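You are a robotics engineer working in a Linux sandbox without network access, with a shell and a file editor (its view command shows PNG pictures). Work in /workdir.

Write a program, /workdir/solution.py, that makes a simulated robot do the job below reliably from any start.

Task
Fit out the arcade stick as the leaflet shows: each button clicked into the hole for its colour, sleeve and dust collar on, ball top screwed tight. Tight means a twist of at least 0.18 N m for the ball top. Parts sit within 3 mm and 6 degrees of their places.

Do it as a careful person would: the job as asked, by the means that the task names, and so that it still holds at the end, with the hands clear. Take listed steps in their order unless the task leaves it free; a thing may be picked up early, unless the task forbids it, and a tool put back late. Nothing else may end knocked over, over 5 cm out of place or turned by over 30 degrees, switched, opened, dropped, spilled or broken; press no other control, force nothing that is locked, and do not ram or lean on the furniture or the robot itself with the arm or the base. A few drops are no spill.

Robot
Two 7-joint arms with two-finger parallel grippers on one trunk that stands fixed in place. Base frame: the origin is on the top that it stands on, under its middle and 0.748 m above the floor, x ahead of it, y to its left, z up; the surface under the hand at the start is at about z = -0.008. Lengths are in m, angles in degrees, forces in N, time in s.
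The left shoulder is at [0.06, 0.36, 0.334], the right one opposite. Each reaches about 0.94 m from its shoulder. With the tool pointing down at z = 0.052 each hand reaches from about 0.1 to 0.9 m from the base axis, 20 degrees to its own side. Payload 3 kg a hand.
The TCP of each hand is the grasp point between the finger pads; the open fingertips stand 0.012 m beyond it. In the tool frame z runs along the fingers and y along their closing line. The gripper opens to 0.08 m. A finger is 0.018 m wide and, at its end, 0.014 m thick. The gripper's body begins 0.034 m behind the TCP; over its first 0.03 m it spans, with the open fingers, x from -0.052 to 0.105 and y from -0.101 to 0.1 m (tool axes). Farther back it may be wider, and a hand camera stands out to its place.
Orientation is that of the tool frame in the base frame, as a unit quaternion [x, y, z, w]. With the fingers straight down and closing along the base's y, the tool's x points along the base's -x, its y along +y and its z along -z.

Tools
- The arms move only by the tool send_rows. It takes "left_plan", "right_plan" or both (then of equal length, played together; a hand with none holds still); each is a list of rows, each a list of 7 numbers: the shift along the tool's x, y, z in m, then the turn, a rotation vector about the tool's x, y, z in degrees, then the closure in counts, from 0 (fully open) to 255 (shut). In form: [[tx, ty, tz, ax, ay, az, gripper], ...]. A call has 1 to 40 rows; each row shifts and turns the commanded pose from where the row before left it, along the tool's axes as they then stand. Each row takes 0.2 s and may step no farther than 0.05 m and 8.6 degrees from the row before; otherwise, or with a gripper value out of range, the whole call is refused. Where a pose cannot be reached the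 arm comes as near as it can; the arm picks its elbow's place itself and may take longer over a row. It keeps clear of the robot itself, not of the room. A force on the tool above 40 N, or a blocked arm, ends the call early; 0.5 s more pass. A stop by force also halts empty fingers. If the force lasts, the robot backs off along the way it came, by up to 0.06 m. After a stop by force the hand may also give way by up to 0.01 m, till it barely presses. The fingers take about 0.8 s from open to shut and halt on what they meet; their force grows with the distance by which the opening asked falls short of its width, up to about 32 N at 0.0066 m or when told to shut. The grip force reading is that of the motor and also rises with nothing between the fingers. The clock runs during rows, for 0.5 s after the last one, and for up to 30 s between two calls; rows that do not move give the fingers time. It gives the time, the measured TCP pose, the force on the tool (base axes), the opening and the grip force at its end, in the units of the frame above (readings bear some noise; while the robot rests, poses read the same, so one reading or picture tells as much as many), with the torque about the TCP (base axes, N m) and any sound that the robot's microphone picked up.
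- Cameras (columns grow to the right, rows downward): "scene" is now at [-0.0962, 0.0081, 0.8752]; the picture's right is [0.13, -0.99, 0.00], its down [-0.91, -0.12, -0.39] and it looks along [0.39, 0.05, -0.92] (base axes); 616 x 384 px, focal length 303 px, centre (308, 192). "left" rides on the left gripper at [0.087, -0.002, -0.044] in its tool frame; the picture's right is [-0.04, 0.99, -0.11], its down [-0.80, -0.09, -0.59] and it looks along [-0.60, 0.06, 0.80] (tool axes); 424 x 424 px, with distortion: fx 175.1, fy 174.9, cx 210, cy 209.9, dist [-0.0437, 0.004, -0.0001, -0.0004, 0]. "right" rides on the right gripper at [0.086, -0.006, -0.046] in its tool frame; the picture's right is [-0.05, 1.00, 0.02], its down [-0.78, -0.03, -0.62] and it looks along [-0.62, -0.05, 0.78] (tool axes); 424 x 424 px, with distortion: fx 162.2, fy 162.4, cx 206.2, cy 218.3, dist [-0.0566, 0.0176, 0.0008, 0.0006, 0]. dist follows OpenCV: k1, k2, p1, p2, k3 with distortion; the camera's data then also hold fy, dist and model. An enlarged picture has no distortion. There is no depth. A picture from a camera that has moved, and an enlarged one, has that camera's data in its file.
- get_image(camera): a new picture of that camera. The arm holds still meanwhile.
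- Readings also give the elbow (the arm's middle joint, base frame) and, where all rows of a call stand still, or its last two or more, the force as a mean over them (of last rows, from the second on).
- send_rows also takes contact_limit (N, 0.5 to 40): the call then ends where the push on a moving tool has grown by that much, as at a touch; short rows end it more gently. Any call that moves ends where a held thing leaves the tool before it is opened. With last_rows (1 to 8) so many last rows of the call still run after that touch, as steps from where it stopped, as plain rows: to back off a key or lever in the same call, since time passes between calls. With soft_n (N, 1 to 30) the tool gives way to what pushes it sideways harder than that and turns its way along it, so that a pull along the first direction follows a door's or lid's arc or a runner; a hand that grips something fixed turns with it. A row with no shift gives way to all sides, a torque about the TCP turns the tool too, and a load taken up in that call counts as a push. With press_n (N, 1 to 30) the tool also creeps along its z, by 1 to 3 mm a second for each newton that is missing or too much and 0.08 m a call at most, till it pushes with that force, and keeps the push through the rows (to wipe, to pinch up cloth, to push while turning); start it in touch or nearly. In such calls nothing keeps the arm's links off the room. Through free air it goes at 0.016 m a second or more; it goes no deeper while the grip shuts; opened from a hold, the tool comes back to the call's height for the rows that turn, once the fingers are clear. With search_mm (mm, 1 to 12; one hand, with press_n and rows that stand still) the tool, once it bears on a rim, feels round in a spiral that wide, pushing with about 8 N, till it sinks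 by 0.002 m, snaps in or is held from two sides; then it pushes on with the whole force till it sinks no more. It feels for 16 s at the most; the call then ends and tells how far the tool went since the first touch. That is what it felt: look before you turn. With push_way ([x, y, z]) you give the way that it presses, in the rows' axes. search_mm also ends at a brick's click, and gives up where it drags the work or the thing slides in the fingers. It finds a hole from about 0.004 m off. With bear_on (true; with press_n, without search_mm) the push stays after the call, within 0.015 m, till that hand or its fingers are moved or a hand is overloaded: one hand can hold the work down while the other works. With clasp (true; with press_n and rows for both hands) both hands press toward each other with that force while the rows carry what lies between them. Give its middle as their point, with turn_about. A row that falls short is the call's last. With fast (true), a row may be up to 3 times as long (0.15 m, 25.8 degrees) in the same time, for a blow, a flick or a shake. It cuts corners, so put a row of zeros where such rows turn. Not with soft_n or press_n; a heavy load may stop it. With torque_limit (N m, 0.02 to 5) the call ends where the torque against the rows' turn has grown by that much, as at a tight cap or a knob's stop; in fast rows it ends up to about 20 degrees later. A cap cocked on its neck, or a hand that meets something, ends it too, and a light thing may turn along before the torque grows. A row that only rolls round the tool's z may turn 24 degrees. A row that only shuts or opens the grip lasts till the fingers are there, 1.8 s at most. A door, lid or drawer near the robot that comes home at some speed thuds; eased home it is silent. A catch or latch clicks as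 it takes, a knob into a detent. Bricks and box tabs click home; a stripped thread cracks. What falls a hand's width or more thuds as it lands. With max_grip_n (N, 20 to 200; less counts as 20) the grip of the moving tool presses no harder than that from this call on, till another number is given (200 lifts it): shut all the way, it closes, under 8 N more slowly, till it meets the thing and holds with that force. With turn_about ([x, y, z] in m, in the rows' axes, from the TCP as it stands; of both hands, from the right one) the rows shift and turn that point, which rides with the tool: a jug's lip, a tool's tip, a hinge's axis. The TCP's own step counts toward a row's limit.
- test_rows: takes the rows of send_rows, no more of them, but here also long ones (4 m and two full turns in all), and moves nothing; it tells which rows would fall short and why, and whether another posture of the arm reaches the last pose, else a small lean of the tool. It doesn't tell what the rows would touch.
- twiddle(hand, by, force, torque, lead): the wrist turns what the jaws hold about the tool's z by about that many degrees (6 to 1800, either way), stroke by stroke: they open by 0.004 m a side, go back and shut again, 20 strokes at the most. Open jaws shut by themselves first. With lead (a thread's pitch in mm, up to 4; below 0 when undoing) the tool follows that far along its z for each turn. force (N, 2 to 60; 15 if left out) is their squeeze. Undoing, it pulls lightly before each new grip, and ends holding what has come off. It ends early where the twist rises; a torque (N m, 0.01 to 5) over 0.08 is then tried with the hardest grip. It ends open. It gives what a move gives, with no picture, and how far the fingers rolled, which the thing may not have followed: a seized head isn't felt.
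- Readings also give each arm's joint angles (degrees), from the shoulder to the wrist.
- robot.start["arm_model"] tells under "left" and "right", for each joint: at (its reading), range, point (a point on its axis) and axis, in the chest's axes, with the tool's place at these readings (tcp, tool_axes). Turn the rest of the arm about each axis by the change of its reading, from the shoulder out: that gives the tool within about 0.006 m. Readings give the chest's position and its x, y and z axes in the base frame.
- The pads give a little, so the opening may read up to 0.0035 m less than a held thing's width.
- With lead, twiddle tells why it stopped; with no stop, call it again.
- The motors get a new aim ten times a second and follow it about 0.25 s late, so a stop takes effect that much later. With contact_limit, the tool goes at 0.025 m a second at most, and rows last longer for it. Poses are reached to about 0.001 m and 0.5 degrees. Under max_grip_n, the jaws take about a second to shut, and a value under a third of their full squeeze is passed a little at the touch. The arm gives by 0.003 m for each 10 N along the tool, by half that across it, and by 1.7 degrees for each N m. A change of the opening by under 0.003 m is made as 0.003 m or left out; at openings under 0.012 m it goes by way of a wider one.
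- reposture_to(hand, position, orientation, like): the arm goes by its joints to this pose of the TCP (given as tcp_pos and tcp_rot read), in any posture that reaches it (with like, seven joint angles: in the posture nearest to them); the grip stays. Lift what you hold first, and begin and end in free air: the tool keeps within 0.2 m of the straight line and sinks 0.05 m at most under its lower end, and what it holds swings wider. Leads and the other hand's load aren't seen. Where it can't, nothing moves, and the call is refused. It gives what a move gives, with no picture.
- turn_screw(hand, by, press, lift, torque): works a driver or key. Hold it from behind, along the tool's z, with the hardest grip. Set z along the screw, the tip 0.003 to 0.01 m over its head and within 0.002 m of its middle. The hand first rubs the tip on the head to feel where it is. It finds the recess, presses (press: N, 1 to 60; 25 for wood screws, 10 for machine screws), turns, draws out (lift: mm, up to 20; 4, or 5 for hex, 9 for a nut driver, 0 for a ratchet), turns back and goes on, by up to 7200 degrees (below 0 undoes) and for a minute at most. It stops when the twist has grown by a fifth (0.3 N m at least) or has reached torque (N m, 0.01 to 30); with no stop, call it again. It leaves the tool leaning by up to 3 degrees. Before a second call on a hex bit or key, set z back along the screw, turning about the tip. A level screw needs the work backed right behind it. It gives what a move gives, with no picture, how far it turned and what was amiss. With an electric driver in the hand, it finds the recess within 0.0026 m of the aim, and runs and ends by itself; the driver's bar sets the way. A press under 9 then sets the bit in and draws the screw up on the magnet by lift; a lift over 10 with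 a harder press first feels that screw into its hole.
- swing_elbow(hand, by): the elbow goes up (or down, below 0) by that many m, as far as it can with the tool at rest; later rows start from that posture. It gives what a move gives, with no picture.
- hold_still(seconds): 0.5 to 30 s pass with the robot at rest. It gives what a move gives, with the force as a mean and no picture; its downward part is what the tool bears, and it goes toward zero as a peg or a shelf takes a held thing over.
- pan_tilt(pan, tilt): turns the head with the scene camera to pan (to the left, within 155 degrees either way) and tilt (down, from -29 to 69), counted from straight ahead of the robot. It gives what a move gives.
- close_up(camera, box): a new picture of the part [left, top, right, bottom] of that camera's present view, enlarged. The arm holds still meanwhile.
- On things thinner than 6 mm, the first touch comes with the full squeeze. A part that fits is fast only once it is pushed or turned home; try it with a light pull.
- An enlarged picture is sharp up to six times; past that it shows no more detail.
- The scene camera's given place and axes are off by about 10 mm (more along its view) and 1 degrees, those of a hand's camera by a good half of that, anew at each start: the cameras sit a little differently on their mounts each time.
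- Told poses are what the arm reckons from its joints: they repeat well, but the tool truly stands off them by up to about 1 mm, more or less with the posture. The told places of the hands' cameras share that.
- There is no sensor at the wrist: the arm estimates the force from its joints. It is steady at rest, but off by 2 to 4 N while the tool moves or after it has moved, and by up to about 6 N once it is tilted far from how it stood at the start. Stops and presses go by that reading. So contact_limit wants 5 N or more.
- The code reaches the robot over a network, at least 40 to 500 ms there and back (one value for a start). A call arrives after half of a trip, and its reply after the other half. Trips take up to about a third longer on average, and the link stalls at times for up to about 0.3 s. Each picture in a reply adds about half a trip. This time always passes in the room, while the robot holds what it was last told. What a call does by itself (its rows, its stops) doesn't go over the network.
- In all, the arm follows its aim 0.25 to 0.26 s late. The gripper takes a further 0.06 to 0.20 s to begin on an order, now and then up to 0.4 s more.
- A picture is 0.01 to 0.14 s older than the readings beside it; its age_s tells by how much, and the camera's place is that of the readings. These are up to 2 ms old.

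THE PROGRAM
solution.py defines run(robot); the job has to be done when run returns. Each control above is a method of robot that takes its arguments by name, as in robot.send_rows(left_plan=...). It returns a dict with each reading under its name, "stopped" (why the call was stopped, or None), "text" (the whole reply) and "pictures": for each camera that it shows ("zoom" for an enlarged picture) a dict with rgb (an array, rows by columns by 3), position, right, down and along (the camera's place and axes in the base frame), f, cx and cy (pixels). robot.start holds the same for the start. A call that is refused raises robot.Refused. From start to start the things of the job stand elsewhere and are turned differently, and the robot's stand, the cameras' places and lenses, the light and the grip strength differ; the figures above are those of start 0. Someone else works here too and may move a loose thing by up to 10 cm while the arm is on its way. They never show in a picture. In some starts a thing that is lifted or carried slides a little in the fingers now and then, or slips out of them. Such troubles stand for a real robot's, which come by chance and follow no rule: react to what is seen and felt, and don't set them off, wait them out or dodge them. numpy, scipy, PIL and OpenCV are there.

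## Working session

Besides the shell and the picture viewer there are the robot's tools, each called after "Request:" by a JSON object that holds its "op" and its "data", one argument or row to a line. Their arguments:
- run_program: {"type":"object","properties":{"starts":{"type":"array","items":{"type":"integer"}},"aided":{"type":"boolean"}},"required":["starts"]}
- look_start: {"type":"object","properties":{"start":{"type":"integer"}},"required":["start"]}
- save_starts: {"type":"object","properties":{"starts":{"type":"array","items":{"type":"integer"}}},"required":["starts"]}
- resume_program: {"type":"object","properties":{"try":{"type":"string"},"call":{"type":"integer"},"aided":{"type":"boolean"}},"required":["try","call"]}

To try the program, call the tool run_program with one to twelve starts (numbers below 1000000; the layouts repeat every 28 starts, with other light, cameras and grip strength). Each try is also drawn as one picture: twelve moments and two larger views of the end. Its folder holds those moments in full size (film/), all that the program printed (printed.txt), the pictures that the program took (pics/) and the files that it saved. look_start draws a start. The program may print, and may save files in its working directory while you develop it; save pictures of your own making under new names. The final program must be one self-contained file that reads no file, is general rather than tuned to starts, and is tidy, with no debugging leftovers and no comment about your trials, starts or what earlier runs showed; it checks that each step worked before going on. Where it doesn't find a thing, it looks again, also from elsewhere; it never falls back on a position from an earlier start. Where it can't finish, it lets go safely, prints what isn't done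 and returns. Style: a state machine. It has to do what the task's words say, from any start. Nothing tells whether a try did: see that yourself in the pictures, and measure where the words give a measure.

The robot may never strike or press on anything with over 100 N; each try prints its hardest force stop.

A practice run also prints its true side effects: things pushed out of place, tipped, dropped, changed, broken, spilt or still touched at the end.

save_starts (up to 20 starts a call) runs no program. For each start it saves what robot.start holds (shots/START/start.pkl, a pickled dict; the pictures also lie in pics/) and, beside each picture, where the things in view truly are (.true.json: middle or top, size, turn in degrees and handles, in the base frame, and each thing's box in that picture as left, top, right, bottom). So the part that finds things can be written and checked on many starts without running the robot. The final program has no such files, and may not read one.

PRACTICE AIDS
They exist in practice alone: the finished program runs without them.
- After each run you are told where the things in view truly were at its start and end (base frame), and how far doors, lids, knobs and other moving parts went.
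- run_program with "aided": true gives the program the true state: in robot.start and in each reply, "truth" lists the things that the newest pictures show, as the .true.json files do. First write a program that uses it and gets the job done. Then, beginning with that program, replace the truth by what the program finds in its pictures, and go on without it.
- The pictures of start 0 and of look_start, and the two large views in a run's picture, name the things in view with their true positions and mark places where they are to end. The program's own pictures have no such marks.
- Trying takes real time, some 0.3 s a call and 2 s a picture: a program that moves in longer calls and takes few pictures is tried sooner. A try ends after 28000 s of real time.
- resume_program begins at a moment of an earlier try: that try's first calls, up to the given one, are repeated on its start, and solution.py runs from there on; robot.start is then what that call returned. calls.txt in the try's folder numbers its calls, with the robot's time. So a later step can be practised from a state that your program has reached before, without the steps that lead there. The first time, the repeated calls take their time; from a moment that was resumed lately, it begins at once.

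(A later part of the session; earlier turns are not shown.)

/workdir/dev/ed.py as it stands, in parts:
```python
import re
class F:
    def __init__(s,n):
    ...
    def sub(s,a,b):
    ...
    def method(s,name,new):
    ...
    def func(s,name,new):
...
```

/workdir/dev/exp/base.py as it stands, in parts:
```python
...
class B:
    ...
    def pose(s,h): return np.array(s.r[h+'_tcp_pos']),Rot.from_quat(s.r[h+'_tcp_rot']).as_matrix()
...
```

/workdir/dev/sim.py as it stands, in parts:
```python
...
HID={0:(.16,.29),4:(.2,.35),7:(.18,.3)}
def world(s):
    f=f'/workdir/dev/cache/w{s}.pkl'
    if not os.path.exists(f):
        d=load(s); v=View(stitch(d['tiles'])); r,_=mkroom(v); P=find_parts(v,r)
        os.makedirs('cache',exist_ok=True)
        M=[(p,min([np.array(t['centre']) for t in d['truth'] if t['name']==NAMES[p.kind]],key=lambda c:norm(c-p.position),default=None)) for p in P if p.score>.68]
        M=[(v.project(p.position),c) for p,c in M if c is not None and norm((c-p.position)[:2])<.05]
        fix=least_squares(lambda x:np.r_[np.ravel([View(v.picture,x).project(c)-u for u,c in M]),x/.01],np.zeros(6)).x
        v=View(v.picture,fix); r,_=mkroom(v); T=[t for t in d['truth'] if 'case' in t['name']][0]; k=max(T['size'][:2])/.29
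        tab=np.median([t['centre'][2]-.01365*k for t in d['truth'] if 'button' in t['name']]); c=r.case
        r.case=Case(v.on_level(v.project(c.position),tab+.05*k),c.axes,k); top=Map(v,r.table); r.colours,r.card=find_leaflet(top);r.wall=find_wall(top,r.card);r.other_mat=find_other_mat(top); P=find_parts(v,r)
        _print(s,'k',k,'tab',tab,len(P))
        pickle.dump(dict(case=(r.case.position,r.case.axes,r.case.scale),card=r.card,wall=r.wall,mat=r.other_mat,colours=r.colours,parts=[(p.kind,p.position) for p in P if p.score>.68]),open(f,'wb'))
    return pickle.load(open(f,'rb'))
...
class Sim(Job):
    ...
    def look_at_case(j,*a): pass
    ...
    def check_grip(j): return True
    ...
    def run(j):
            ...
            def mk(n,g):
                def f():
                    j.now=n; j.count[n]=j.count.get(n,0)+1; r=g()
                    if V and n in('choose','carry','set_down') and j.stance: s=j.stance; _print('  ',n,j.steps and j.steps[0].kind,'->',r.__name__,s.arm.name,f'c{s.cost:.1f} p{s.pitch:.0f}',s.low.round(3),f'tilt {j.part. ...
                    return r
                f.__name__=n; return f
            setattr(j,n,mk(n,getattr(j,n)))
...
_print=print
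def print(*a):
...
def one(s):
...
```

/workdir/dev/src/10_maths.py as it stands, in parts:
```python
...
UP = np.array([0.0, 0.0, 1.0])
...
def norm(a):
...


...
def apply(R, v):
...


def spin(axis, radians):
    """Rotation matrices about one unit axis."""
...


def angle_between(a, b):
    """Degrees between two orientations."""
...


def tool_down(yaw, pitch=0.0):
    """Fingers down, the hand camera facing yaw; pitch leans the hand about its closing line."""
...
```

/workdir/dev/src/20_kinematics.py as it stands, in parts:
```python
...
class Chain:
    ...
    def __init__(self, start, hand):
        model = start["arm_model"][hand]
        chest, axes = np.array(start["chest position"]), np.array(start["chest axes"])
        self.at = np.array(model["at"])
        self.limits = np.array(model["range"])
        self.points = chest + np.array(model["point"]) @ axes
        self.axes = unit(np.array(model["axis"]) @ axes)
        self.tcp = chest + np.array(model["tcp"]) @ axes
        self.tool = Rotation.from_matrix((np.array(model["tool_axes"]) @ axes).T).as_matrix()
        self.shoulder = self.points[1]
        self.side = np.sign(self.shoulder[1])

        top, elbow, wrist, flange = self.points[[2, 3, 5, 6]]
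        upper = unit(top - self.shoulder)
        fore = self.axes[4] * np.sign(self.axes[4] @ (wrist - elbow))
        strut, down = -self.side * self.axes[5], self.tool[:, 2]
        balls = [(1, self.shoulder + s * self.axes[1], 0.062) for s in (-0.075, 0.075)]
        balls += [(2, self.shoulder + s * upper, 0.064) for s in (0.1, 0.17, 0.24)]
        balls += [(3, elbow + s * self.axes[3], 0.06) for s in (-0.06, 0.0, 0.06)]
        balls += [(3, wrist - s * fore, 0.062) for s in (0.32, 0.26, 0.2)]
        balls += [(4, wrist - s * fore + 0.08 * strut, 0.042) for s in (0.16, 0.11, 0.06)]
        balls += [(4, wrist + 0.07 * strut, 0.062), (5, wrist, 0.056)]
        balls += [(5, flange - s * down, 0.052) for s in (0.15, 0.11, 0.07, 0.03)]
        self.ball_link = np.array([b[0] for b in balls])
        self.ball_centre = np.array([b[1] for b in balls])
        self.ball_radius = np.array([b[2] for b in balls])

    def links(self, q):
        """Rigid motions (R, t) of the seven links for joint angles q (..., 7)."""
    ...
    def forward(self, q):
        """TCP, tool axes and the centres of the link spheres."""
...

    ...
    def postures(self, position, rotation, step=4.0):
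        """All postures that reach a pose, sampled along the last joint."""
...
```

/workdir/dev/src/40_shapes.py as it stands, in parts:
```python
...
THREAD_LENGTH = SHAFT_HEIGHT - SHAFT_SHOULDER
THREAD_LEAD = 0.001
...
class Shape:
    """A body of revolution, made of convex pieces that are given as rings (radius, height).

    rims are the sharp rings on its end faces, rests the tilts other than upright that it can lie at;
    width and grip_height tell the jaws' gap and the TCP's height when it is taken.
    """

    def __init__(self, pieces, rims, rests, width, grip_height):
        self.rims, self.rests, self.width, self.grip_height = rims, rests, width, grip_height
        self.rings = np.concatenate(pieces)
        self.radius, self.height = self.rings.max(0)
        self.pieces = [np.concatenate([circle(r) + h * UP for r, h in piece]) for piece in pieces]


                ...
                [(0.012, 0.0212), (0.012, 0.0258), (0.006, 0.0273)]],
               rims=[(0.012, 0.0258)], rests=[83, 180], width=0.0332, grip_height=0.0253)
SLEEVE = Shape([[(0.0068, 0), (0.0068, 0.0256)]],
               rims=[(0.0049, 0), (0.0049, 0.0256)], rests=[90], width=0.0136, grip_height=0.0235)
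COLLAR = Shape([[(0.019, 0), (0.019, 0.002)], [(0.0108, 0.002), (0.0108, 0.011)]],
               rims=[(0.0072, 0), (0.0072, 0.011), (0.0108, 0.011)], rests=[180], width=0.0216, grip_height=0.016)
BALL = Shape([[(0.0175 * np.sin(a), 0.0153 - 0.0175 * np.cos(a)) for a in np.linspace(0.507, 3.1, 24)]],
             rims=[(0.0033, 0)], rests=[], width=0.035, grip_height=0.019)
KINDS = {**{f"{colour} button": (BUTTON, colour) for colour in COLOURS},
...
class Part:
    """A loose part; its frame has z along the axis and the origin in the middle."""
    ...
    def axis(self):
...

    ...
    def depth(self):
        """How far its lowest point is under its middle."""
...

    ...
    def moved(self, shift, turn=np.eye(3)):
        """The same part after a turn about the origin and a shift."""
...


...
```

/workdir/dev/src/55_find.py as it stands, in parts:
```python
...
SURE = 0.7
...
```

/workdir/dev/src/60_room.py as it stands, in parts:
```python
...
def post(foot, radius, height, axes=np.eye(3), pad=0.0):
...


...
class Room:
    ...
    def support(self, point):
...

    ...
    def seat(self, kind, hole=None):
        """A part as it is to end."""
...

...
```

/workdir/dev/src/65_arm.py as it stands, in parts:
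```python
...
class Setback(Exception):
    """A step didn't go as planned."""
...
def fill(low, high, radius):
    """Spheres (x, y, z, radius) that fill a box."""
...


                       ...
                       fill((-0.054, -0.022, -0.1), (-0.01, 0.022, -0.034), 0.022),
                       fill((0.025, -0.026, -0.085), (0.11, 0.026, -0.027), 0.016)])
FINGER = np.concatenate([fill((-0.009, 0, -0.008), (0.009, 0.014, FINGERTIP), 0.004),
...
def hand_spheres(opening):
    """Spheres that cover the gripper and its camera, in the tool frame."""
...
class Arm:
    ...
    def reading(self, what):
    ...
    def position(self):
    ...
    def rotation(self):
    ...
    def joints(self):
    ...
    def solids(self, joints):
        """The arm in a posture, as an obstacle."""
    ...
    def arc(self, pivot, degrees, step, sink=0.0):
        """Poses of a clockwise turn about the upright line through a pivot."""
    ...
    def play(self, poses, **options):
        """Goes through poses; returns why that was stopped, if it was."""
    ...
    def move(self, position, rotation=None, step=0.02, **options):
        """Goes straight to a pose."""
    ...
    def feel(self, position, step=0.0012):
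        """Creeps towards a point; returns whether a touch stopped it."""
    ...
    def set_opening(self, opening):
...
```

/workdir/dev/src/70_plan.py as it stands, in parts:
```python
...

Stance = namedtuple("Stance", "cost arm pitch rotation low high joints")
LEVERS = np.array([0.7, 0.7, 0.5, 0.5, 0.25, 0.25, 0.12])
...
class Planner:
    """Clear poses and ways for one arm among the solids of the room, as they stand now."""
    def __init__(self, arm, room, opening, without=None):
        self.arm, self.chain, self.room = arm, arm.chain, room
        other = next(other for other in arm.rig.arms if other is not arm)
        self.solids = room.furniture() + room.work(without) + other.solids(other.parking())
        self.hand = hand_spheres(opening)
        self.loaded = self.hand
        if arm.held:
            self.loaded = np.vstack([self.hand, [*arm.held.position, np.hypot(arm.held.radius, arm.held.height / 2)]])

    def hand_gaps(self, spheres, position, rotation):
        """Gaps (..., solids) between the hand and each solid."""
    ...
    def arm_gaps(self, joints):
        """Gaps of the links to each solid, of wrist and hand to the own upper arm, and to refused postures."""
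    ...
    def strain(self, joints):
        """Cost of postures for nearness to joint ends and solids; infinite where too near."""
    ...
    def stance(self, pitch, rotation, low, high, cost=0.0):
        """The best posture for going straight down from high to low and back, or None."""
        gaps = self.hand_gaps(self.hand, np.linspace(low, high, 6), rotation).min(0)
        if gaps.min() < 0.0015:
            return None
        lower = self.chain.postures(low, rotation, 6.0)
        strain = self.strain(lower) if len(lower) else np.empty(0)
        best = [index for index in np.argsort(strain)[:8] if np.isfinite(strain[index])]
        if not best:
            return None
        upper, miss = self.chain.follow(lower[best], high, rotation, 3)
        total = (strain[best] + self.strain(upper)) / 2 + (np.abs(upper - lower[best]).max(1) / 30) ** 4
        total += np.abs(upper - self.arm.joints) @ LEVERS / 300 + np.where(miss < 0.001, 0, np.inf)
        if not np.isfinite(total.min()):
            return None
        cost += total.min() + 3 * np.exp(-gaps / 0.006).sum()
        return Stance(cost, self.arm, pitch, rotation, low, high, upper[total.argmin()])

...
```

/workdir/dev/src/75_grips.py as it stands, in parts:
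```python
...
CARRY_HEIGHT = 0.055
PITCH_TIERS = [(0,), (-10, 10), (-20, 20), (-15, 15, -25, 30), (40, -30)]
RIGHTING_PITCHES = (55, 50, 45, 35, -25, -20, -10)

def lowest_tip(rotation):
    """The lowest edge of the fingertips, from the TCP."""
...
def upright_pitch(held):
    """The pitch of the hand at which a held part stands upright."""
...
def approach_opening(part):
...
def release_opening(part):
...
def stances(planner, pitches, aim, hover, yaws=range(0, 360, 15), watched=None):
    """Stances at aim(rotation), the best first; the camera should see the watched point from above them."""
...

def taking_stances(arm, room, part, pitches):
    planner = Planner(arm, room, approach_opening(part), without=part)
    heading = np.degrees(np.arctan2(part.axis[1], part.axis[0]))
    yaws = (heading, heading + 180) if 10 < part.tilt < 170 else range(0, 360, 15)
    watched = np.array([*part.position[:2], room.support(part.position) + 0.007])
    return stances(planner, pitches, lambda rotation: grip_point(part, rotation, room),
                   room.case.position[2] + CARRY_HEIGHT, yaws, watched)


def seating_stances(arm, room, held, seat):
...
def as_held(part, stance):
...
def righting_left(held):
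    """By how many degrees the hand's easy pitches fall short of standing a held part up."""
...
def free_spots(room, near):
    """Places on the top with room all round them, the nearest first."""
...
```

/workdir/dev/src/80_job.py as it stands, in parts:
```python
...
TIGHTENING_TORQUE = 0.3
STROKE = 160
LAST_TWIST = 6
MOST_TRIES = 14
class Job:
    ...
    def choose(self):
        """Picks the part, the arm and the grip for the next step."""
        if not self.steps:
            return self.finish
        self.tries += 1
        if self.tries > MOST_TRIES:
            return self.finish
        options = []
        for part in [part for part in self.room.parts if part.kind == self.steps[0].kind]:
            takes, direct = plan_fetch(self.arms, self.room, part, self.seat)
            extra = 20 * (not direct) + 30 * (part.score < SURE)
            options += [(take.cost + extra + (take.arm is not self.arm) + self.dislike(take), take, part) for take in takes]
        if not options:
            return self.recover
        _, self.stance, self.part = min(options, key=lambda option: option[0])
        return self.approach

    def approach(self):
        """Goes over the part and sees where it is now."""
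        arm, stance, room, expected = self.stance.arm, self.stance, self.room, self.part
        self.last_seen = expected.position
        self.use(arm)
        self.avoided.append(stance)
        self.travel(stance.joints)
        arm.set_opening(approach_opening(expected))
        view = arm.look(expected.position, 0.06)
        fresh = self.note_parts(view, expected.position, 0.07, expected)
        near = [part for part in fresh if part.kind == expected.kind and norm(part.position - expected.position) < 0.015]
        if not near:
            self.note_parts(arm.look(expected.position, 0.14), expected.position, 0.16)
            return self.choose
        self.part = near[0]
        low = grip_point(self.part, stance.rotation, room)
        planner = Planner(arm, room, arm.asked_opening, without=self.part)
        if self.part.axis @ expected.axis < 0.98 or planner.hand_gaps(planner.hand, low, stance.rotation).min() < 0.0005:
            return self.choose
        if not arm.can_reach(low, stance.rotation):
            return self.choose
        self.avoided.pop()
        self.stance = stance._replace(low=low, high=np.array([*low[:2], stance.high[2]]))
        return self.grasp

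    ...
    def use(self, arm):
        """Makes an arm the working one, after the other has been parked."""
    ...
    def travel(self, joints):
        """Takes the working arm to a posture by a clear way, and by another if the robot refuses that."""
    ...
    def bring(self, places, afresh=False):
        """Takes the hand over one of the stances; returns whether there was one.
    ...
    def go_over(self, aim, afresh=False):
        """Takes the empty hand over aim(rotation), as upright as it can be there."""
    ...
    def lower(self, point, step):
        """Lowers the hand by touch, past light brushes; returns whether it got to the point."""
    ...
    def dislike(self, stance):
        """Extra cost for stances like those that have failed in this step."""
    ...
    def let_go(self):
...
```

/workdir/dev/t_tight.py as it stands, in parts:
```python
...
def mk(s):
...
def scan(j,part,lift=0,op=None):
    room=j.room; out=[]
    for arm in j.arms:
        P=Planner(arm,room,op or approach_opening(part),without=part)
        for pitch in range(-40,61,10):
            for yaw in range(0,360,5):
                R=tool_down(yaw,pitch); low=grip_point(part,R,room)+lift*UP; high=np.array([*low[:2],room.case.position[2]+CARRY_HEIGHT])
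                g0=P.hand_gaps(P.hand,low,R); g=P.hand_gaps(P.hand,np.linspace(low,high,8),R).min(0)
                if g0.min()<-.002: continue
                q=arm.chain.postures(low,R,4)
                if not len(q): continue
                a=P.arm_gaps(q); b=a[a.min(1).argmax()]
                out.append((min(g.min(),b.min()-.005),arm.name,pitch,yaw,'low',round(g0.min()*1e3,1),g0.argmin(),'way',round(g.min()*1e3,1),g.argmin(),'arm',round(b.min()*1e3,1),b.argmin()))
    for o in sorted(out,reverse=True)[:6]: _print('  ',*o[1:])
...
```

View /workdir/shots/25/pics/000_scene.png

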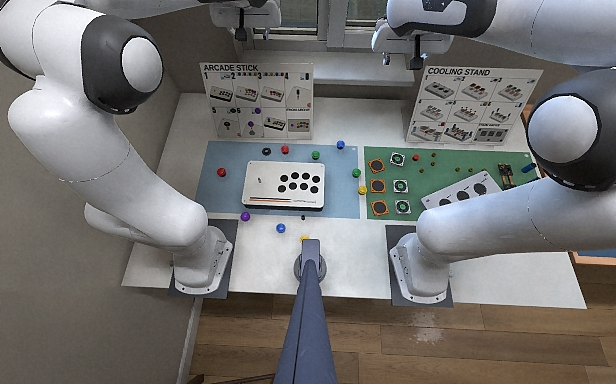

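```bash
cd /workdir/dev && python - <<'P'
from ed import F
with F('40') as f:
    f.sub("""    width and grip_height tell the jaws' gap and the TCP's height when it is taken.
    \"\"\"

    def __init__(self, pieces, rims, rests, width, grip_height):
        self.rims, self.rests, self.width, self.grip_height = rims, rests, width, grip_height
""","""    width is the jaws' gap when it is held, and grips are the TCP's heights, the firmest first.
    \"\"\"

    def __init__(self, pieces, rims, rests, width, grips):
        self.rims, self.rests, self.width, self.grips = rims, rests, width, grips
""")
    f.sub("grip_height=0.0253","grips=(0.0253, 0.0283, 0.0338)")
    f.sub("grip_height=0.0235","grips=(0.0235, 0.027, 0.031)")
    f.sub("grip_height=0.016","grips=(0.016, 0.019)")
    f.sub("grip_height=0.019","grips=(0.019, 0.023)")
with F('70') as f:
    f.sub('"cost arm pitch rotation low high joints"','"cost arm opening pitch rotation low high joints"')
    f.sub("self.arm, self.chain, self.room = arm, arm.chain, room","self.arm, self.chain, self.room, self.opening = arm, arm.chain, room, opening")
    f.sub("Stance(cost, self.arm, pitch,","Stance(cost, self.arm, self.opening, pitch,")
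with F('75') as f:
    f.sub("RIGHTING_PITCHES =","CRAMPED_TIERS = [range(-10, 11, 5), (-25, -20, -15, 15, 20, 25), (-30, *range(30, 63, 4))]\nRIGHTING_PITCHES =")
    f.func('grip_point','''
def grip_point(part, rotation, room, grip=0):
    """Where the TCP goes to take a part."""
    rise = part.scale * part.shape.grips[grip] - part.height / 2
    if part.tilt > 30:
        rise = min(rise, 0.0065) if part.tilt < 135 else -0.003
    point = part.position + part.axis * rise
    floor = room.support(part.position) + (0.0045 if part.shape is COLLAR else 0.0025)
    return np.array([*point[:2], max(point[2], floor - lowest_tip(rotation)[2])])
''')
    f.func('taking_stances','''
def taking_stances(arm, room, part, pitch, cramped):
    """Stances at a loose part; in a cramped place the jaws open less and may take it higher up."""
    planner = Planner(arm, room, approach_opening(part) - 0.007 * cramped, without=part)
    heading = np.degrees(np.arctan2(part.axis[1], part.axis[0]))
    yaws = (heading, heading + 180) if 10 < part.tilt < 170 else range(0, 360, 5 if cramped else 15)
    watched = np.array([*part.position[:2], room.support(part.position) + 0.007])
    return [stance._replace(cost=stance.cost + grip ** 2)
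            for grip in range(len(part.shape.grips) if cramped else 1)
            for stance in stances(planner, [pitch], lambda rotation: grip_point(part, rotation, room, grip),
                                  room.case.position[2] + CARRY_HEIGHT, yaws, watched)]
''')
    f.func('plan_fetch','''
def plan_fetch(arms, room, part, seat, cramped=False):
    """Stances to take a part from, the best first, and whether it can go from them straight to its seat."""
    direct, indirect = [], []
    for pitches in CRAMPED_TIERS if cramped else PITCH_TIERS if part.tilt < 30 else [RIGHTING_PITCHES]:
        for arm, pitch in itertools.product(arms, pitches):
            takes = taking_stances(arm, room, part, pitch, cramped)
            if part.tilt > 10:
                indirect += [take._replace(cost=0.1 * take.cost + righting_left(as_held(part, take))) for take in takes]
            elif takes:
                seats = seating_stances(arm, room, as_held(part, takes[0]), seat)
                direct += [take._replace(cost=take.cost + seats[0].cost) for take in takes if seats]
                indirect += takes
        if any(stance.cost < 8 for stance in direct) or cramped and indirect:
            break
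    if not indirect and not cramped:
        return plan_fetch(arms, room, part, seat, True)
    return sorted(direct or indirect, key=stance_cost), bool(direct)
''')
with F('80') as f:
    f.sub("""        self.travel(stance.joints)
        arm.set_opening(approach_opening(expected))
""","""        try:
            self.travel(stance.joints)
        except Refusal:
            return self.choose
        arm.set_opening(stance.opening)
""")
    f.sub("low = grip_point(self.part, stance.rotation, room)","low = stance.low + grip_point(self.part, stance.rotation, room) - grip_point(expected, stance.rotation, room)")
with F('sim.py') as f:
    f.sub("def world(s):\n","""def world(s):
    if s==25:
        w=dict(world(8)); k=.286/.29; w['case']=(np.array([.287,.102,-.007+.05*k]),spin(UP,np.radians(-91)),k)
        w['parts']=[(n,np.array(p)/100) for n,p in [('ball top',(17,24)),('blue button',(13,11)),('blue button',(48,-11)),('collar',(45,19)),('green button',(35,-16)),('green button',(43,-1)),('red button',(34,35)),('red button',(45,12)),('yellow button',(9,2.1)),('yellow button',(28,-18)),('sleeve',(16,3))]]; return w
""")
P
export OMP_NUM_THREADS=1; V=1 python sim.py 2 10 25 23 2>&1 | grep -v "carry.*insert\|choose.*c[0-7]\..* p0" | uniq | tail -40
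```

```text
   choose red button -> approach left c9.4 p0 [ 0.334 -0.172  0.019] tilt 0
   choose yellow button -> approach right c11.9 p10 [0.154 0.222 0.019] tilt 0
   choose green button -> approach right c10.0 p-15 [ 0.078 -0.208  0.019] tilt 0
   choose sleeve -> approach right c22.4 p-20 [0.039 0.067 0.024] tilt 0
2 ok [7, 7] calls 341 (0.002, 'insert') {'set_down': 0, 'screw': 1, 'stroke': 17, 'recover': 0} 40s
   choose green button -> approach right c6.0 p10 [0.119 0.176 0.023] tilt 0
   choose blue button -> approach right c7.6 p-15 [0.174 0.308 0.023] tilt 0
   choose yellow button -> approach right c13.9 p0 [0.124 0.015 0.027] tilt 0
   choose red button -> approach left c9.5 p20 [-0.017 -0.133  0.023] tilt 0
   choose red button -> approach left c10.9 p-20 [-0.017 -0.133  0.023] tilt 0
   choose red button -> approach left c11.2 p10 [-0.017 -0.133  0.023] tilt 0
   choose red button -> approach left c11.6 p20 [-0.017 -0.133  0.023] tilt 0
   choose green button -> approach right c11.5 p30 [0.08  0.067 0.023] tilt 0
   choose sleeve -> approach right c8.3 p-10 [ 0.153 -0.193  0.021] tilt 0
   choose collar -> approach right c7.9 p-10 [ 0.311 -0.235  0.014] tilt 0
   choose [] -> finish left c4.8 p-10 [0.26  0.165 0.101] tilt 0
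10 ok [7, 7] calls 530 (0.0019, 'grasp') {'set_down': 0, 'screw': 2, 'stroke': 61, 'recover': 0} 63s
   choose green button -> approach right c7.8 p10 [ 0.35  -0.16   0.018] tilt 0
   choose blue button -> approach right c7.8 p10 [0.13  0.11  0.018] tilt 0
   SEARCH 25 Step(kind='yellow button', hole=4) [(array([0.09 , 0.021, 0.006]), 0)]
   not done: yellow button in hole 5
   not done: sleeve
   not done: collar
   not done: ball top
25 LEFT 4 [7, 7] calls 182 (0.0026, 'grasp') {'set_down': 0, 'screw': 0, 'stroke': 0, 'recover': 1} 26s
   choose red button -> approach left c7.5 p10 [0.246 0.262 0.02 ] tilt 0
   choose green button -> approach left c11.1 p15 [0.115 0.115 0.02 ] tilt 0
   choose blue button -> approach left c10.8 p10 [0.418 0.357 0.02 ] tilt 0
   choose yellow button -> approach left c9.1 p30 [0.339 0.233 0.02 ] tilt 0
   choose sleeve -> approach left c15.4 p-20 [0.059 0.223 0.018] tilt 0
   choose collar -> approach left c9.5 p10 [0.489 0.419 0.012] tilt 0
   choose ball top -> approach left c7.0 p10 [0.431 0.298 0.014] tilt 0
      joint limit tighten -31.50760336584338
      joint limit finish -31.50760336584338
23 ok [7, 7] calls 442 (0.0022, 'insert') {'set_down': 0, 'screw': 1, 'stroke': 40, 'recover': 0} 59s
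```

```bash
cd /workdir/dev && python - <<'P'
from ed import F
with F('20') as f: f.sub("(5, flange - s * down, 0.052) for s in (0.15, 0.11, 0.07, 0.03)]","(5, flange - s * down, r) for s, r in ((0.15, 0.052), (0.11, 0.052), (0.07, 0.047), (0.035, 0.047))]")
with F('65') as f: f.sub("""                       fill((0.025, -0.026, -0.085), (0.11, 0.026, -0.027), 0.016)])""","""                       fill((0.025, -0.026, -0.085), (0.11, 0.026, -0.027), 0.016),
                       fill((0.04, -0.02, -0.15), (0.088, 0.02, -0.11), 0.02)])""")
with F('sim.py') as f:
    f.sub("                    return r\n","                    if V=='2' and n in('screw','stroke','tighten','catch_thread'): _print('  ',n,round(j.turned),j.stance.pitch,j.arm.joints.round())\n                    return r\n")
P
export OMP_NUM_THREADS=1; V=2 python sim.py 25 23 2>&1 | grep -v "carry.*insert\|choose.*c[0-7]\..* p0" | uniq | grep -v "stroke 1[0-9][0-9][0-9] " | tail -60
```

```text
   choose green button -> approach right c7.7 p10 [ 0.35  -0.16   0.018] tilt 0
   choose blue button -> approach right c7.8 p10 [0.13  0.11  0.018] tilt 0
   SEARCH 25 Step(kind='yellow button', hole=4) [(array([0.09 , 0.021, 0.006]), 0)]
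   not done: yellow button in hole 5
   not done: sleeve
   not done: collar
   not done: ball top
25 LEFT 4 [7, 7] calls 182 (0.0026, 'grasp') {'set_down': 0, 'screw': 0, 'stroke': 0, 'recover': 1} 26s
   choose red button -> approach left c7.5 p10 [0.246 0.262 0.02 ] tilt 0
   choose green button -> approach left c11.1 p15 [0.115 0.115 0.02 ] tilt 0
   choose blue button -> approach left c10.8 p10 [0.418 0.357 0.02 ] tilt 0
   choose yellow button -> approach left c9.0 p30 [0.339 0.233 0.02 ] tilt 0
   choose sleeve -> approach left c15.3 p-20 [0.059 0.223 0.018] tilt 0
   choose collar -> approach left c9.4 p10 [0.489 0.419 0.012] tilt 0
   choose ball top -> approach left c7.0 p10 [0.431 0.298 0.014] tilt 0
   catch_thread 17 10.000000000000009 [  22.   21.  -92.  156. -155.  -29.   78.]
   screw 17 0 [  -5.   12.  -75.  159. -147.  -21.   54.]
   stroke 94 0 [ -12.    9.  -66.  157. -155.  -20.   33.]
   stroke 171 0 [ -13.    9.  -65.  157. -155.  -20.   33.]
   stroke 254 0 [ -13.    9.  -64.  157. -156.  -20.   33.]
   stroke 331 0 [ -13.    9.  -65.  158. -155.  -20.   38.]
   stroke 408 0 [ -13.    9.  -65.  157. -155.  -20.   38.]
   stroke 485 0 [ -14.    9.  -64.  157. -155.  -20.   39.]
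   stroke 568 0 [ -14.    9.  -63.  157. -155.  -20.   39.]
   stroke 645 0 [ -14.    9.  -64.  158. -154.  -20.   44.]
   stroke 722 0 [ -14.    9.  -64.  157. -155.  -20.   44.]
   stroke 805 0 [ -15.    9.  -63.  157. -155.  -20.   45.]
   stroke 888 0 [ -15.    9.  -62.  157. -155.  -20.   45.]
   stroke 976 0 [ -16.    9.  -62.  157. -156.  -20.   46.]
   stroke 2013 0 [ -18.   10.  -60.  157. -155.  -19.   68.]
   stroke 2066 0 [ -17.   10.  -61.  158. -154.  -20.   73.]
   stroke 2120 0 [ -18.   10.  -60.  158. -154.  -19.   74.]
   stroke 2173 0 [ -18.   10.  -60.  158. -154.  -19.   74.]
   stroke 2232 0 [ -20.    9.  -58.  157. -155.  -19.   70.]
   stroke 2291 0 [ -21.    9.  -57.  157. -156.  -19.   70.]
   stroke 2339 0 [ -20.   10.  -58.  157. -155.  -19.   75.]
   stroke 2380 0 [ -19.   10.  -60.  158. -154.  -19.   80.]
   stroke 2421 0 [ -19.   10.  -59.  158. -154.  -19.   80.]
   stroke 2463 0 [ -19.   10.  -59.  157. -154.  -19.   80.]
   stroke 2504 0 [ -20.   10.  -58.  157. -154.  -19.   81.]
   stroke 2546 0 [ -20.   10.  -58.  157. -155.  -19.   81.]
   stroke 2587 0 [ -20.   10.  -58.  157. -155.  -19.   81.]
   stroke 2629 0 [ -21.    9.  -57.  157. -155.  -19.   81.]
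   stroke 2658 0 [ -20.   10.  -59.  158. -154.  -19.   86.]
      joint limit tighten -31.50760336584338
   tighten 2658 0 [  -0.   -8.  -64.  157. -196.  -28.  133.]
      joint limit finish -31.50760336584338
23 ok [7, 7] calls 442 (0.0022, 'insert') {'set_down': 0, 'screw': 1, 'stroke': 40, 'recover': 0} 58s
```

```bash
cd /workdir/dev && OMP_NUM_THREADS=1 python - <<'P'
from t_tight import *
from builtins import print as _print
for s in (23,10):
  j=mk(s); room=j.room; room.case.fitted={h:'red' for h in range(8)}; room.parts=[]; seat=room.seat('ball top')
  _print(s,seat.position,room.wall,j.arms[0].chain.limits.T)
  for arm in j.arms:
    P=Planner(arm,room,.045)
    for st in stances(P,[0],lambda R:seat.position,seat.position[2]+.05)[:12:3]: _print(arm.name,round(st.cost,1),st.joints.round())
  arm=j.arms[0]; P=Planner(arm,room,.045); q=arm.chain.postures(seat.position,tool_down(30),3); q=q[np.argsort(abs(q[:,2])+abs(q[:,4]))[:2]]; g=P.arm_gaps(q); _print(q.round(),g.min(1),g.argmin(1),g.shape,P.strain(q))
j=mk(25); j.room.case.fitted={h:'red' for h in (3,2,1,0,7,6,5)}
p=min(j.room.parts,key=lambda p:norm(p.position-(.09,.02,0))); j.room.parts=[q for q in j.room.parts if q is p or 'button' not in q.kind];scan(j,p,.0085,.04)
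P
```

```text
23 [0.1387 0.5722 0.0903] (array([ 0.35  ,  0.798 , -0.0063]), np.float64(-0.10362745999687159)) [[-164.  -99. -164.    6. -164.  -33. -209.]
 [ 164.   99.  164.  174.  164.  179.  119.]]
left 7.7 [  12.  -14.  -72.  158.  152.  -29. -154.]
left 7.9 [  29.   14. -108.  158. -152.  -29.   61.]
left 9.2 [   9.  -11.  -71.  157.  157.  -28. -175.]
left 9.4 [  32.   11. -109.  157. -157.  -28.  -68.]
[[-141.   26.   87.  165.  116.  -29. -143.]
 [   2.   26.  -87.  165. -116.  -29.   64.]] [0.0432 0.0023] [58 58] (2, 59) [6.2211    inf]
10 [0.2605 0.1646 0.0946] (array([ 0.35  ,  0.556 , -0.0035]), np.float64(0.08777389232722062)) [[-164.  -99. -164.    6. -164.  -33. -209.]
 [ 164.   99.  164.  174.  164.  179.  119.]]
right 0.5 [ 49.  19.  20. 125. -11.  38.  17.]
right 0.5 [ 49.  19.  20. 125. -11.  38. -13.]
right 0.5 [ 49.  19.  20. 125. -11.  38. -43.]
right 0.5 [ 49.  19.  20. 125. -11.  38. -73.]
[[-19. -31.  85. 171.  71.  33.  28.]
 [-20. -40.  88. 170.  77.  41.  25.]] [0.0404 0.0439] [58 58] (2, 59) [5.8679 5.6259]
   right 60 340 low 0.8 18 way -4.1 2 arm 4.7 18
   left 60 340 low 0.8 18 way -4.1 2 arm 4.6 18
```

```bash
cd /workdir/dev && OMP_NUM_THREADS=1 python - <<'P'
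from t_tight import *
from builtins import print as _print
j=mk(25); room=j.room; room.case.fitted={h:'red' for h in (3,2,1,0,7,6,5)}
part=min(j.room.parts,key=lambda p:norm(p.position-(.09,.02,0))); j.room.parts=[q for q in j.room.parts if q is part or 'button' not in q.kind and q.kind!='sleeve']
arm=j.arms[0]; P=Planner(arm,room,.04,without=part)
for grip in (0,1,2):
 for h in (0,.006):
  out=[]
  for pitch in range(-44,76,2):
    for yaw in range(0,360,5):
        R=tool_down(yaw,pitch); low=grip_point(part,R,room,grip)-h*R[:,2]*(1,1,0); high=np.array([*low[:2],room.case.position[2]+CARRY_HEIGHT])
        g=P.hand_gaps(P.hand,np.linspace(low,high,8),R).min(0)
        if g.min()<-.012: continue
        q=arm.chain.postures(low,R,4)
        if not len(q): continue
        a=P.arm_gaps(q); b=a[a.min(1).argmax()]
        out.append((min(g.min(),b.min()-.005),pitch,yaw,'way',round(g.min()*1e3,1),g.argmin(),'arm',round(b.min()*1e3,1),b.argmin()))
  _print(grip,h)
  for o in sorted(out,reverse=True)[:3]: _print('  ',*o[1:])
P
ls ../runs/019_start3/film | head -20
```

```text
0 0
   56 5 way -2.6 2 arm 4.1 18
   -30 220 way -2.8 2 arm 41.1 2
   -30 225 way -2.8 2 arm 40.0 2
0 0.006
   -30 225 way -0.8 17 arm 42.7 2
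   56 345 way -0.6 2 arm 4.1 18
   56 350 way 0.1 2 arm 4.1 18
1 0
   56 5 way -1.2 2 arm 7.1 18
   -32 230 way -1.4 17 arm 42.7 2
   -32 225 way -1.4 17 arm 43.9 2
1 0.006
   56 10 way 0.8 18 arm 7.1 18
   56 15 way 0.8 18 arm 7.1 18
   56 345 way 0.6 2 arm 7.1 18
2 0
   58 0 way 3.7 18 arm 8.6 18
   58 5 way 4.1 18 arm 8.6 18
   58 10 way 3.9 2 arm 8.6 18
2 0.006
   56 15 way 2.7 18 arm 12.5 18
   54 15 way 2.1 2 arm 16.4 18
   54 10 way 1.9 18 arm 16.4 18
00_0s.png
01_32s.png
02_59s.png
03_104s.png
04_149s.png
05_190s.png
06_268s.png
07_330s.png
08_453s.png
09_629s.png
10_699s.png
11_791s.png
```

```bash
cd /workdir/dev && OMP_NUM_THREADS=1 python - <<'P'
from t_tight import *
from builtins import print as _print
j=mk(23); c=j.arms[0].chain
def sig(q):
    q=np.array(q,float); R,t=c.links(q); axes,points=apply(R,c.axes),apply(R,c.points)+t; tcp=c.forward(q)[0]
    J=np.concatenate([np.cross(axes,tcp-points),.3*axes],-1); return np.linalg.svd(J)[1][-1]
for q in ([49,19,20,125,-11,38,17],[12,-14,-72,158,152,-29,-154],[-20,10,-59,158,-154,-19,86],[-12,9,-66,157,-155,-20,33],[-19,-31,85,171,71,33,28],[-15,-19,0,142,0,57,-15],[0,60,0,40,0,40,0]): _print(q,round(sig(q),3))
room=j.room; room.case.fitted={h:'red' for h in range(8)}; room.parts=[]; seat=room.seat('ball top'); arm=j.arms[0]; P=Planner(arm,room,.045)
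for pitch in (0,-10,10,-20,20,30,40):
    for st in stances(P,[pitch],lambda R:seat.position,seat.position[2]+.05)[:7:3]: _print(pitch,round(np.degrees(np.arctan2(-st.rotation[0, 1], st.rotation[1, 1]))),round(st.cost,1),st.joints.round(),round(sig(st.joints),3))
P
```

```text
[49, 19, 20, 125, -11, 38, 17] 0.131
[12, -14, -72, 158, 152, -29, -154] 0.038
[-20, 10, -59, 158, -154, -19, 86] 0.036
[-12, 9, -66, 157, -155, -20, 33] 0.033
[-19, -31, 85, 171, 71, 33, 28] 0.064
[-15, -19, 0, 142, 0, 57, -15] 0.159
[0, 60, 0, 40, 0, 40, 0] 0.03
0 60 7.7 [  12.  -14.  -72.  158.  152.  -29. -154.] 0.039
0 -15 7.9 [  29.   14. -108.  158. -152.  -29.   61.] 0.038
0 45 9.2 [   9.  -11.  -71.  157.  157.  -28. -175.] 0.033
-10 150 5.2 [-42.  -2. -10. 158. 157. -27. -62.] 0.064
-10 135 5.3 [-27.  -5. -24. 160. 152. -26. -70.] 0.054
-10 15 5.9 [-111.   -7.   22.  162. -150.  -25.   78.] 0.051
10 165 5.3 [ -92.   -2.    5.  157. -158.  -28. -121.] 0.066
10 -15 6.1 [  29.   21.  -98.  156. -158.  -30.   76.] 0.055
10 -45 6.5 [-27.  -5. -23. 160. 152. -26. 110.] 0.054
-20 150 6.8 [  37.   35.  -99.  159. -149.  -30. -122.] 0.088
-20 -75 8.1 [  42.   67. -102.  169.   66.   89. -200.] 0.119
-20 -60 8.2 [  43.   63. -106.  171.   68.   86. -187.] 0.11
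20 75 6.4 [ 45.  78. -97. 167.  66.  94. -46.] 0.131
20 60 6.6 [ 48.  84. -95. 167.  67.  96. -59.] 0.132
20 105 6.9 [  42.   67. -102.  169.   66.   89.  -20.] 0.119
30 75 5.7 [ 37.  73. -94. 160.  58.  96. -46.] 0.144
30 45 6.1 [ 48.  74. -93. 163.  55.  87. -65.] 0.144
30 120 6.8 [  29.   67. -100.  165.   67.   99.  -14.] 0.124
40 45 5.9 [ 18. -71. -88. 155. -57. 106.  36.] 0.15
40 75 6.8 [  7. -64. -90. 156. -46.  92.  49.] 0.145
40 120 7.3 [ 20.  52. -98. 161.  58.  96. -14.] 0.114
```

```bash
cd /workdir/dev && python - <<'P'
from ed import F
with F('20') as f:
    f.method('follow','''
    def jacobian(self, q):
        """How each joint shifts and turns the tool (..., 7, 6), with the tool's pose."""
        R, t = self.links(q)
        axes, points = apply(R, self.axes), apply(R, self.points) + t
        tcp = apply(R[..., 6, :, :], self.tcp) + t[..., 6, :]
        return np.concatenate([np.cross(axes, tcp[..., None, :] - points), axes], -1), tcp, R[..., 6, :, :] @ self.tool

    def dexterity(self, q):
        """How far the tool moves for a radian of the joints, the way that it moves least."""
        return np.linalg.svd(self.jacobian(q)[0] * np.repeat([1, 0.3], 3), compute_uv=False)[..., -1]

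    def follow(self, q, position, rotation, steps=6):
        """Posture that least joint motion leads to from q (..., 7), and the distance left."""
        q = np.array(q, float)
        for share in [1 / n for n in range(steps, 0, -1)] + [1, 1]:
            J, tcp, axes = self.jacobian(q)
            miss = Rotation.from_matrix(rotation @ axes.swapaxes(-1, -2)).as_rotvec()
            error = np.concatenate([position - tcp, miss], -1)
            gain = np.linalg.solve(J.swapaxes(-1, -2) @ J + 1e-5 * np.eye(6), error[..., None])
            q = q + share * np.degrees(J @ gain)[..., 0]
        return q, norm(position - self.forward(q)[0])
''')
with F('70') as f:
    f.sub("cost += 0.4 * norm(joints[:, [2, 4]] / 90) ** 2","cost += 0.4 * norm(joints[:, [2, 4]] / 90) ** 2 + 8 * np.exp(-self.chain.dexterity(joints) / 0.02)")
    f.method('free_turn','''
    def free_turn(self, joints, pivot, most):
        """How many of so many degrees the hand can turn, clockwise about the upright line through a pivot."""
        run, angles = [joints], np.linspace(0, most, 2 + int(abs(most) / 6))
        position, rotation, _ = self.chain.forward(joints)
        for turn in spin(UP, -np.radians(angles[1:])):
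            run.append(self.chain.follow(run[-1], pivot + turn @ (position - pivot), turn @ rotation, 1)[0])
        run = np.array(run)
        gap = np.hstack([self.arm_gaps(run), self.hand_gaps(self.hand, *self.chain.forward(run)[:2])]).min(1)
        margin, dexterity = self.chain.margin(run).min(1), self.chain.dexterity(run)
        free = (gap > min(0.01, gap[0] - 0.001)) & (margin > min(8, margin[0] - 1)) & (dexterity > min(0.04, 0.85 * dexterity[0]))
        free[1:] &= np.abs(np.diff(run, axis=0)).max(1) < 12
        return angles[np.cumprod(free).sum() - 1]
''')
with F('75') as f:
    f.sub("(-30, *range(30, 63, 4))]","(-34, -30, *range(30, 63, 2))]")
    f.sub("CARRY_HEIGHT = 0.055\n","CARRY_HEIGHT = 0.055\nSTROKE = 160\n")
    f.sub("    point = part.position + part.axis * rise\n","    point = part.position + part.axis * rise - 0.003 * grip * rotation[:, 2] * (1, 1, 0)\n")
    f.sub("def as_held(",'''def turning_stances(arm, room, ball):
    """Stances round the ball top on its thread; those cost more that allow only short strokes."""
    planner, found = Planner(arm, room, release_opening(ball) + 0.002), []
    for pitches in PITCH_TIERS:
        for stance in stances(planner, pitches, lambda _: ball.position + 0.001 * UP, ball.position[2] + 0.05, range(0, 360, 30))[:8]:
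            joints, _ = arm.chain.follow(stance.joints, stance.low, stance.rotation)
            stroke = sum(abs(planner.free_turn(joints, ball.position, way * STROKE / 2)) for way in (-1, 1))
            found.append(stance._replace(cost=stance.cost + 2 * STROKE / (stroke + 1)))
        if any(stance.cost < 8 for stance in found):
            break
    return found


def as_held(''')
    f.sub("def righting_left(",'''def parts_in_the_way(arms, room, part, seat):
    """The loose parts that keep the hand from a part."""
    bare = copy.copy(room)
    bare.parts = [part]
    for take in plan_fetch(arms, bare, part, seat)[0][:1]:
        spheres = hand_spheres(take.opening)
        centres = take.low + spheres[:, :3] @ take.rotation.T
        return [other for other in room.parts
                if other is not part and np.min(distances(centres, [bulk(other)]) - spheres[:, 3:]) < 0.006]
    return []


def righting_left(''')
with F('60') as f:
    f.sub("def distances(",'''def bulk(part, pad=0.0):
    return post(part.foot, part.radius, part.height, part.axes, pad)


def distances(''')
    f.sub("""        for part in self.parts + [self.seat(kind) for kind in self.on_shaft]:
            if part is not without:
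                solids.append(post(part.foot, part.radius, part.height, part.axes, 0.002 + pad))
        return solids
""","""        parts = self.parts + [self.seat(kind) for kind in self.on_shaft]
        return solids + [bulk(part, 0.002 + pad) for part in parts if part is not without]
""")
with F('80') as f:
    f.sub("STROKE = 160\n","")
    f.sub("self.last_seen = self.fasten = self.elbow = None","self.last_seen = self.fasten = self.first_stroke = None")
    f.sub("""        return self.room.seat(*self.steps[0])
""","""        return self.room.seat(*self.steps[0])

    def seat_of(self, part):
        return self.room.seat(*next(step for step in self.steps if step.kind == part.kind))
""")
    f.method('choose','''
    def choose(self):
        """Picks the part, the arm and the grip for the next step, or a part that has to go out of the way first."""
        self.tries += 1
        if not self.steps or self.tries > MOST_TRIES:
            return self.finish
        parts = [part for part in self.room.parts if part.kind == self.steps[0].kind]
        options = self.ways_to_take(parts) or self.ways_to_take(
            [other for part in parts for other in parts_in_the_way(self.arms, self.room, part, self.seat)])
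        if not options:
            return self.recover
        _, self.stance, self.part = min(options, key=lambda option: option[0])
        return self.approach

    def ways_to_take(self, parts):
        options = []
        for part in parts:
            takes, direct = plan_fetch(self.arms, self.room, part, self.seat_of(part))
            extra = 20 * (not direct) + 30 * (part.score < SURE)
            options += [(take.cost + extra + (take.arm is not self.arm) + self.dislike(take), take, part) for take in takes]
        return options
''')
    f.sub("""        if not self.check_grip() or abs(arm.held.axis[1]) > 0.06:""","""        if not self.check_grip() or abs(arm.held.axis[1]) > 0.06 or arm.held.kind != self.steps[0].kind:""")
    f.sub("planner.free_turn(pivot, -30)","planner.free_turn(arm.joints, pivot, -30)")
    f.sub("planner.free_turn(pivot, 90)","planner.free_turn(arm.joints, pivot, 90)")
    f.method('screw','''
    def screw(self):
        """Sets the open fingers round the ball top, in a posture that leaves room to turn."""
        thread_left = self.seat.scale * max(0.0, THREAD_LENGTH - THREAD_LEAD * self.turned / 360)
        planned = self.seat.position
        options = [stance for arm in self.arms for stance in turning_stances(arm, self.room, self.seat.moved(UP * thread_left))]
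        if not options:
            raise Setback("no hand can get at the ball top")
        stance = min(options, key=lambda stance: stance.cost + 2 * (stance.arm is not self.arm) + self.dislike(stance))
        self.use(stance.arm)
        self.avoided.append(stance)
        self.travel(stance.joints)
        self.arm.set_opening(stance.opening)
        self.look_at_case(planned)
        shift = self.seat.position - planned
        self.stance = stance._replace(low=stance.low + shift, high=stance.high + shift)
        self.arm.move(self.stance.high)
        if not self.lower(self.stance.low, 0.004):
            raise Setback("the hand met something on its way down to the ball top")
        self.avoided.pop()
        self.first_stroke = None
        return self.stroke
''')
    f.method('stroke','''
    def stroke(self):
        """Turns the open hand back, grips, and turns the ball top on till the stroke ends or it resists."""
        arm, pivot = self.arm, self.seat.position
        if self.turned > 2 * 360 * THREAD_LENGTH / THREAD_LEAD:
            raise Setback("the ball top doesn't get tight")
        planner = Planner(arm, self.room, self.stance.opening)
        arm.play(arm.arc(pivot, planner.free_turn(arm.joints, pivot, -STROKE / (1 if self.first_stroke else 2)), 8.5))
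        arm.set_opening(0)
        if arm.opening < 0.6 * BALL.width:
            self.fasten = None
            raise Setback("the ball top isn't on the shaft")
        stroke, before = max(0, planner.free_turn(arm.joints, pivot, STROKE + LAST_TWIST) - LAST_TWIST), arm.rotation
        resisted = arm.play(arm.arc(pivot, stroke, 8.5, THREAD_LEAD * stroke / 360), torque_limit=TIGHTENING_TORQUE + 0.05)
        self.turned += max(angle_between(before, arm.rotation), 20)
        if resisted:
            return self.tighten
        arm.set_opening(self.stance.opening)
        self.first_stroke = self.first_stroke or (stroke, arm.reading("elbow"))
        if stroke > max(20, 0.6 * self.first_stroke[0]) and norm(arm.reading("elbow") - self.first_stroke[1]) < 0.06:
            return self.stroke
        if self.first_stroke[0] <= 20:
            self.avoided.append(self.stance)
        arm.rise(self.stance.high[2])
        return self.screw
''')
    f.sub("arm.set_opening(release_opening(self.seat) + 0.002)\n        if twist","arm.set_opening(self.stance.opening)\n        if twist")
    f.method('set_down','''
    def set_down(self):
        """Stands the part on a free spot, as upright as the hand can, to take it anew."""
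        arm, room, held = self.arm, self.room, self.arm.held
        planner = Planner(arm, room, approach_opening(held))
        wished = upright_pitch(held)
        pitches = sorted({float(np.clip(wished, -0.55 * limit, limit)) for limit in range(10, 70, 6)}, key=abs)[::-1]
        awaited = [part for part in room.parts if part.kind == self.steps[0].kind != held.kind]
        spots = [spot for spot in free_spots(room, arm.position) if all(norm(spot - part.position) > 0.22 for part in awaited)]
        for pitch, spot in itertools.product(pitches, spots[:36:3]):
            def aim(rotation):
                turned = held.moved(0, rotation)
                return spot + UP * turned.depth() - turned.position

            places = stances(planner, [pitch], aim, room.case.position[2] + CARRY_HEIGHT, range(0, 360, 30))
            standing = Part(held.kind, held.scale, spot + UP * held.height / 2)
            if places and plan_fetch(self.arms, room, standing, self.seat_of(held))[1] and self.bring(places):
                break
        else:
            raise Setback(f"there is no place to set the {held.kind} down")
        if not arm.feel(self.stance.low + 0.012 * UP, 0.004):
            arm.feel(self.stance.low - 0.004 * UP)
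        self.let_go()
        standing.score = SURE
        room.parts.append(standing)
        return self.choose
''')
    f.method('finish','''
    def finish(self):
        """Puts down what is held, takes the hands away and tells what isn't done."""
        for act in (self.set_down, self.lay_down, self.withdraw, self.withdraw):
            try:
                if self.arm and (self.arm.held or act == self.withdraw):
                    act()
            except Setback as setback:
                print(f"finish: {setback}")
        if self.steps is None:
            print("not done: nothing was fitted")
        for kind, hole in self.steps or []:
            print(f"not done: {kind}" + ("" if hole is None else f" in hole {hole + 1}"))

    def lay_down(self):
        """Lowers the held part onto whatever is under it."""
        self.stance = self.stance._replace(high=self.arm.position, rotation=self.arm.rotation)
        while self.arm.position[2] > self.room.table and not self.arm.feel(self.arm.position - 0.05 * UP, 0.003):
            pass
        self.let_go()

    def withdraw(self):
        self.use(None)
''')
    f.sub("""    def bring(self, places, afresh=False):
        \"\"\"Takes the hand over one of the stances; returns whether there was one.

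        It goes in straight lines if it can, unless the posture is to be chosen afresh.
        \"\"\"""","""    def bring(self, places):
        \"\"\"Takes the hand over one of the stances, in straight lines if it can; returns whether there was one.\"\"\"""")
    f.sub(" + 2 and not afresh]"," + 2]")
    f.sub("def go_over(self, aim, afresh=False):","def go_over(self, aim):")
    f.sub("aim, hover), afresh)","aim, hover))")
P
export OMP_NUM_THREADS=1; V=1 python sim.py 25 23 10 2 2>&1 | grep -v "carry.*insert\|choose.*c[0-9]\..* p" | uniq | tail -60
```

```text
   grasp: the fingers didn't get the sleeve
   SEARCH 25 Step(kind='yellow button', hole=4) [(array([0.09 , 0.021, 0.006]), 0)]
   not done: yellow button in hole 5
   not done: sleeve
   not done: collar
25 LEFT 4 [7, 7] calls 188 (0.0026, 'grasp') {'set_down': 0, 'screw': 0, 'stroke': 0, 'recover': 1} 41s
   choose green button -> approach left c11.7 p15 [0.115 0.115 0.02 ] tilt 0
   choose blue button -> approach left c10.9 p-10 [0.418 0.357 0.02 ] tilt 0
   choose sleeve -> approach left c16.5 p-20 [0.059 0.223 0.018] tilt 0
   choose collar -> approach left c10.0 p10 [0.489 0.419 0.012] tilt 0
23 ok [7, 7] calls 393 (0.0022, 'insert') {'set_down': 0, 'screw': 2, 'stroke': 24, 'recover': 0} 76s
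   choose yellow button -> approach right c13.9 p0 [0.124 0.015 0.027] tilt 0
   choose red button -> approach left c11.1 p-20 [-0.017 -0.133  0.023] tilt 0
   choose red button -> approach left c11.4 p10 [-0.017 -0.133  0.023] tilt 0
   choose red button -> approach left c11.8 p20 [-0.017 -0.133  0.023] tilt 0
   choose green button -> approach right c11.5 p30 [0.08  0.067 0.023] tilt 0
10 ok [7, 7] calls 356 (0.0019, 'grasp') {'set_down': 0, 'screw': 1, 'stroke': 18, 'recover': 0} 75s
   choose yellow button -> approach right c12.0 p10 [0.154 0.222 0.019] tilt 0
   choose green button -> approach right c10.4 p-15 [ 0.078 -0.208  0.019] tilt 0
   choose sleeve -> approach right c20.5 p-15 [0.039 0.068 0.024] tilt 0
2 ok [7, 7] calls 341 (0.0018, 'grasp') {'set_down': 0, 'screw': 1, 'stroke': 17, 'recover': 0} 43s
```

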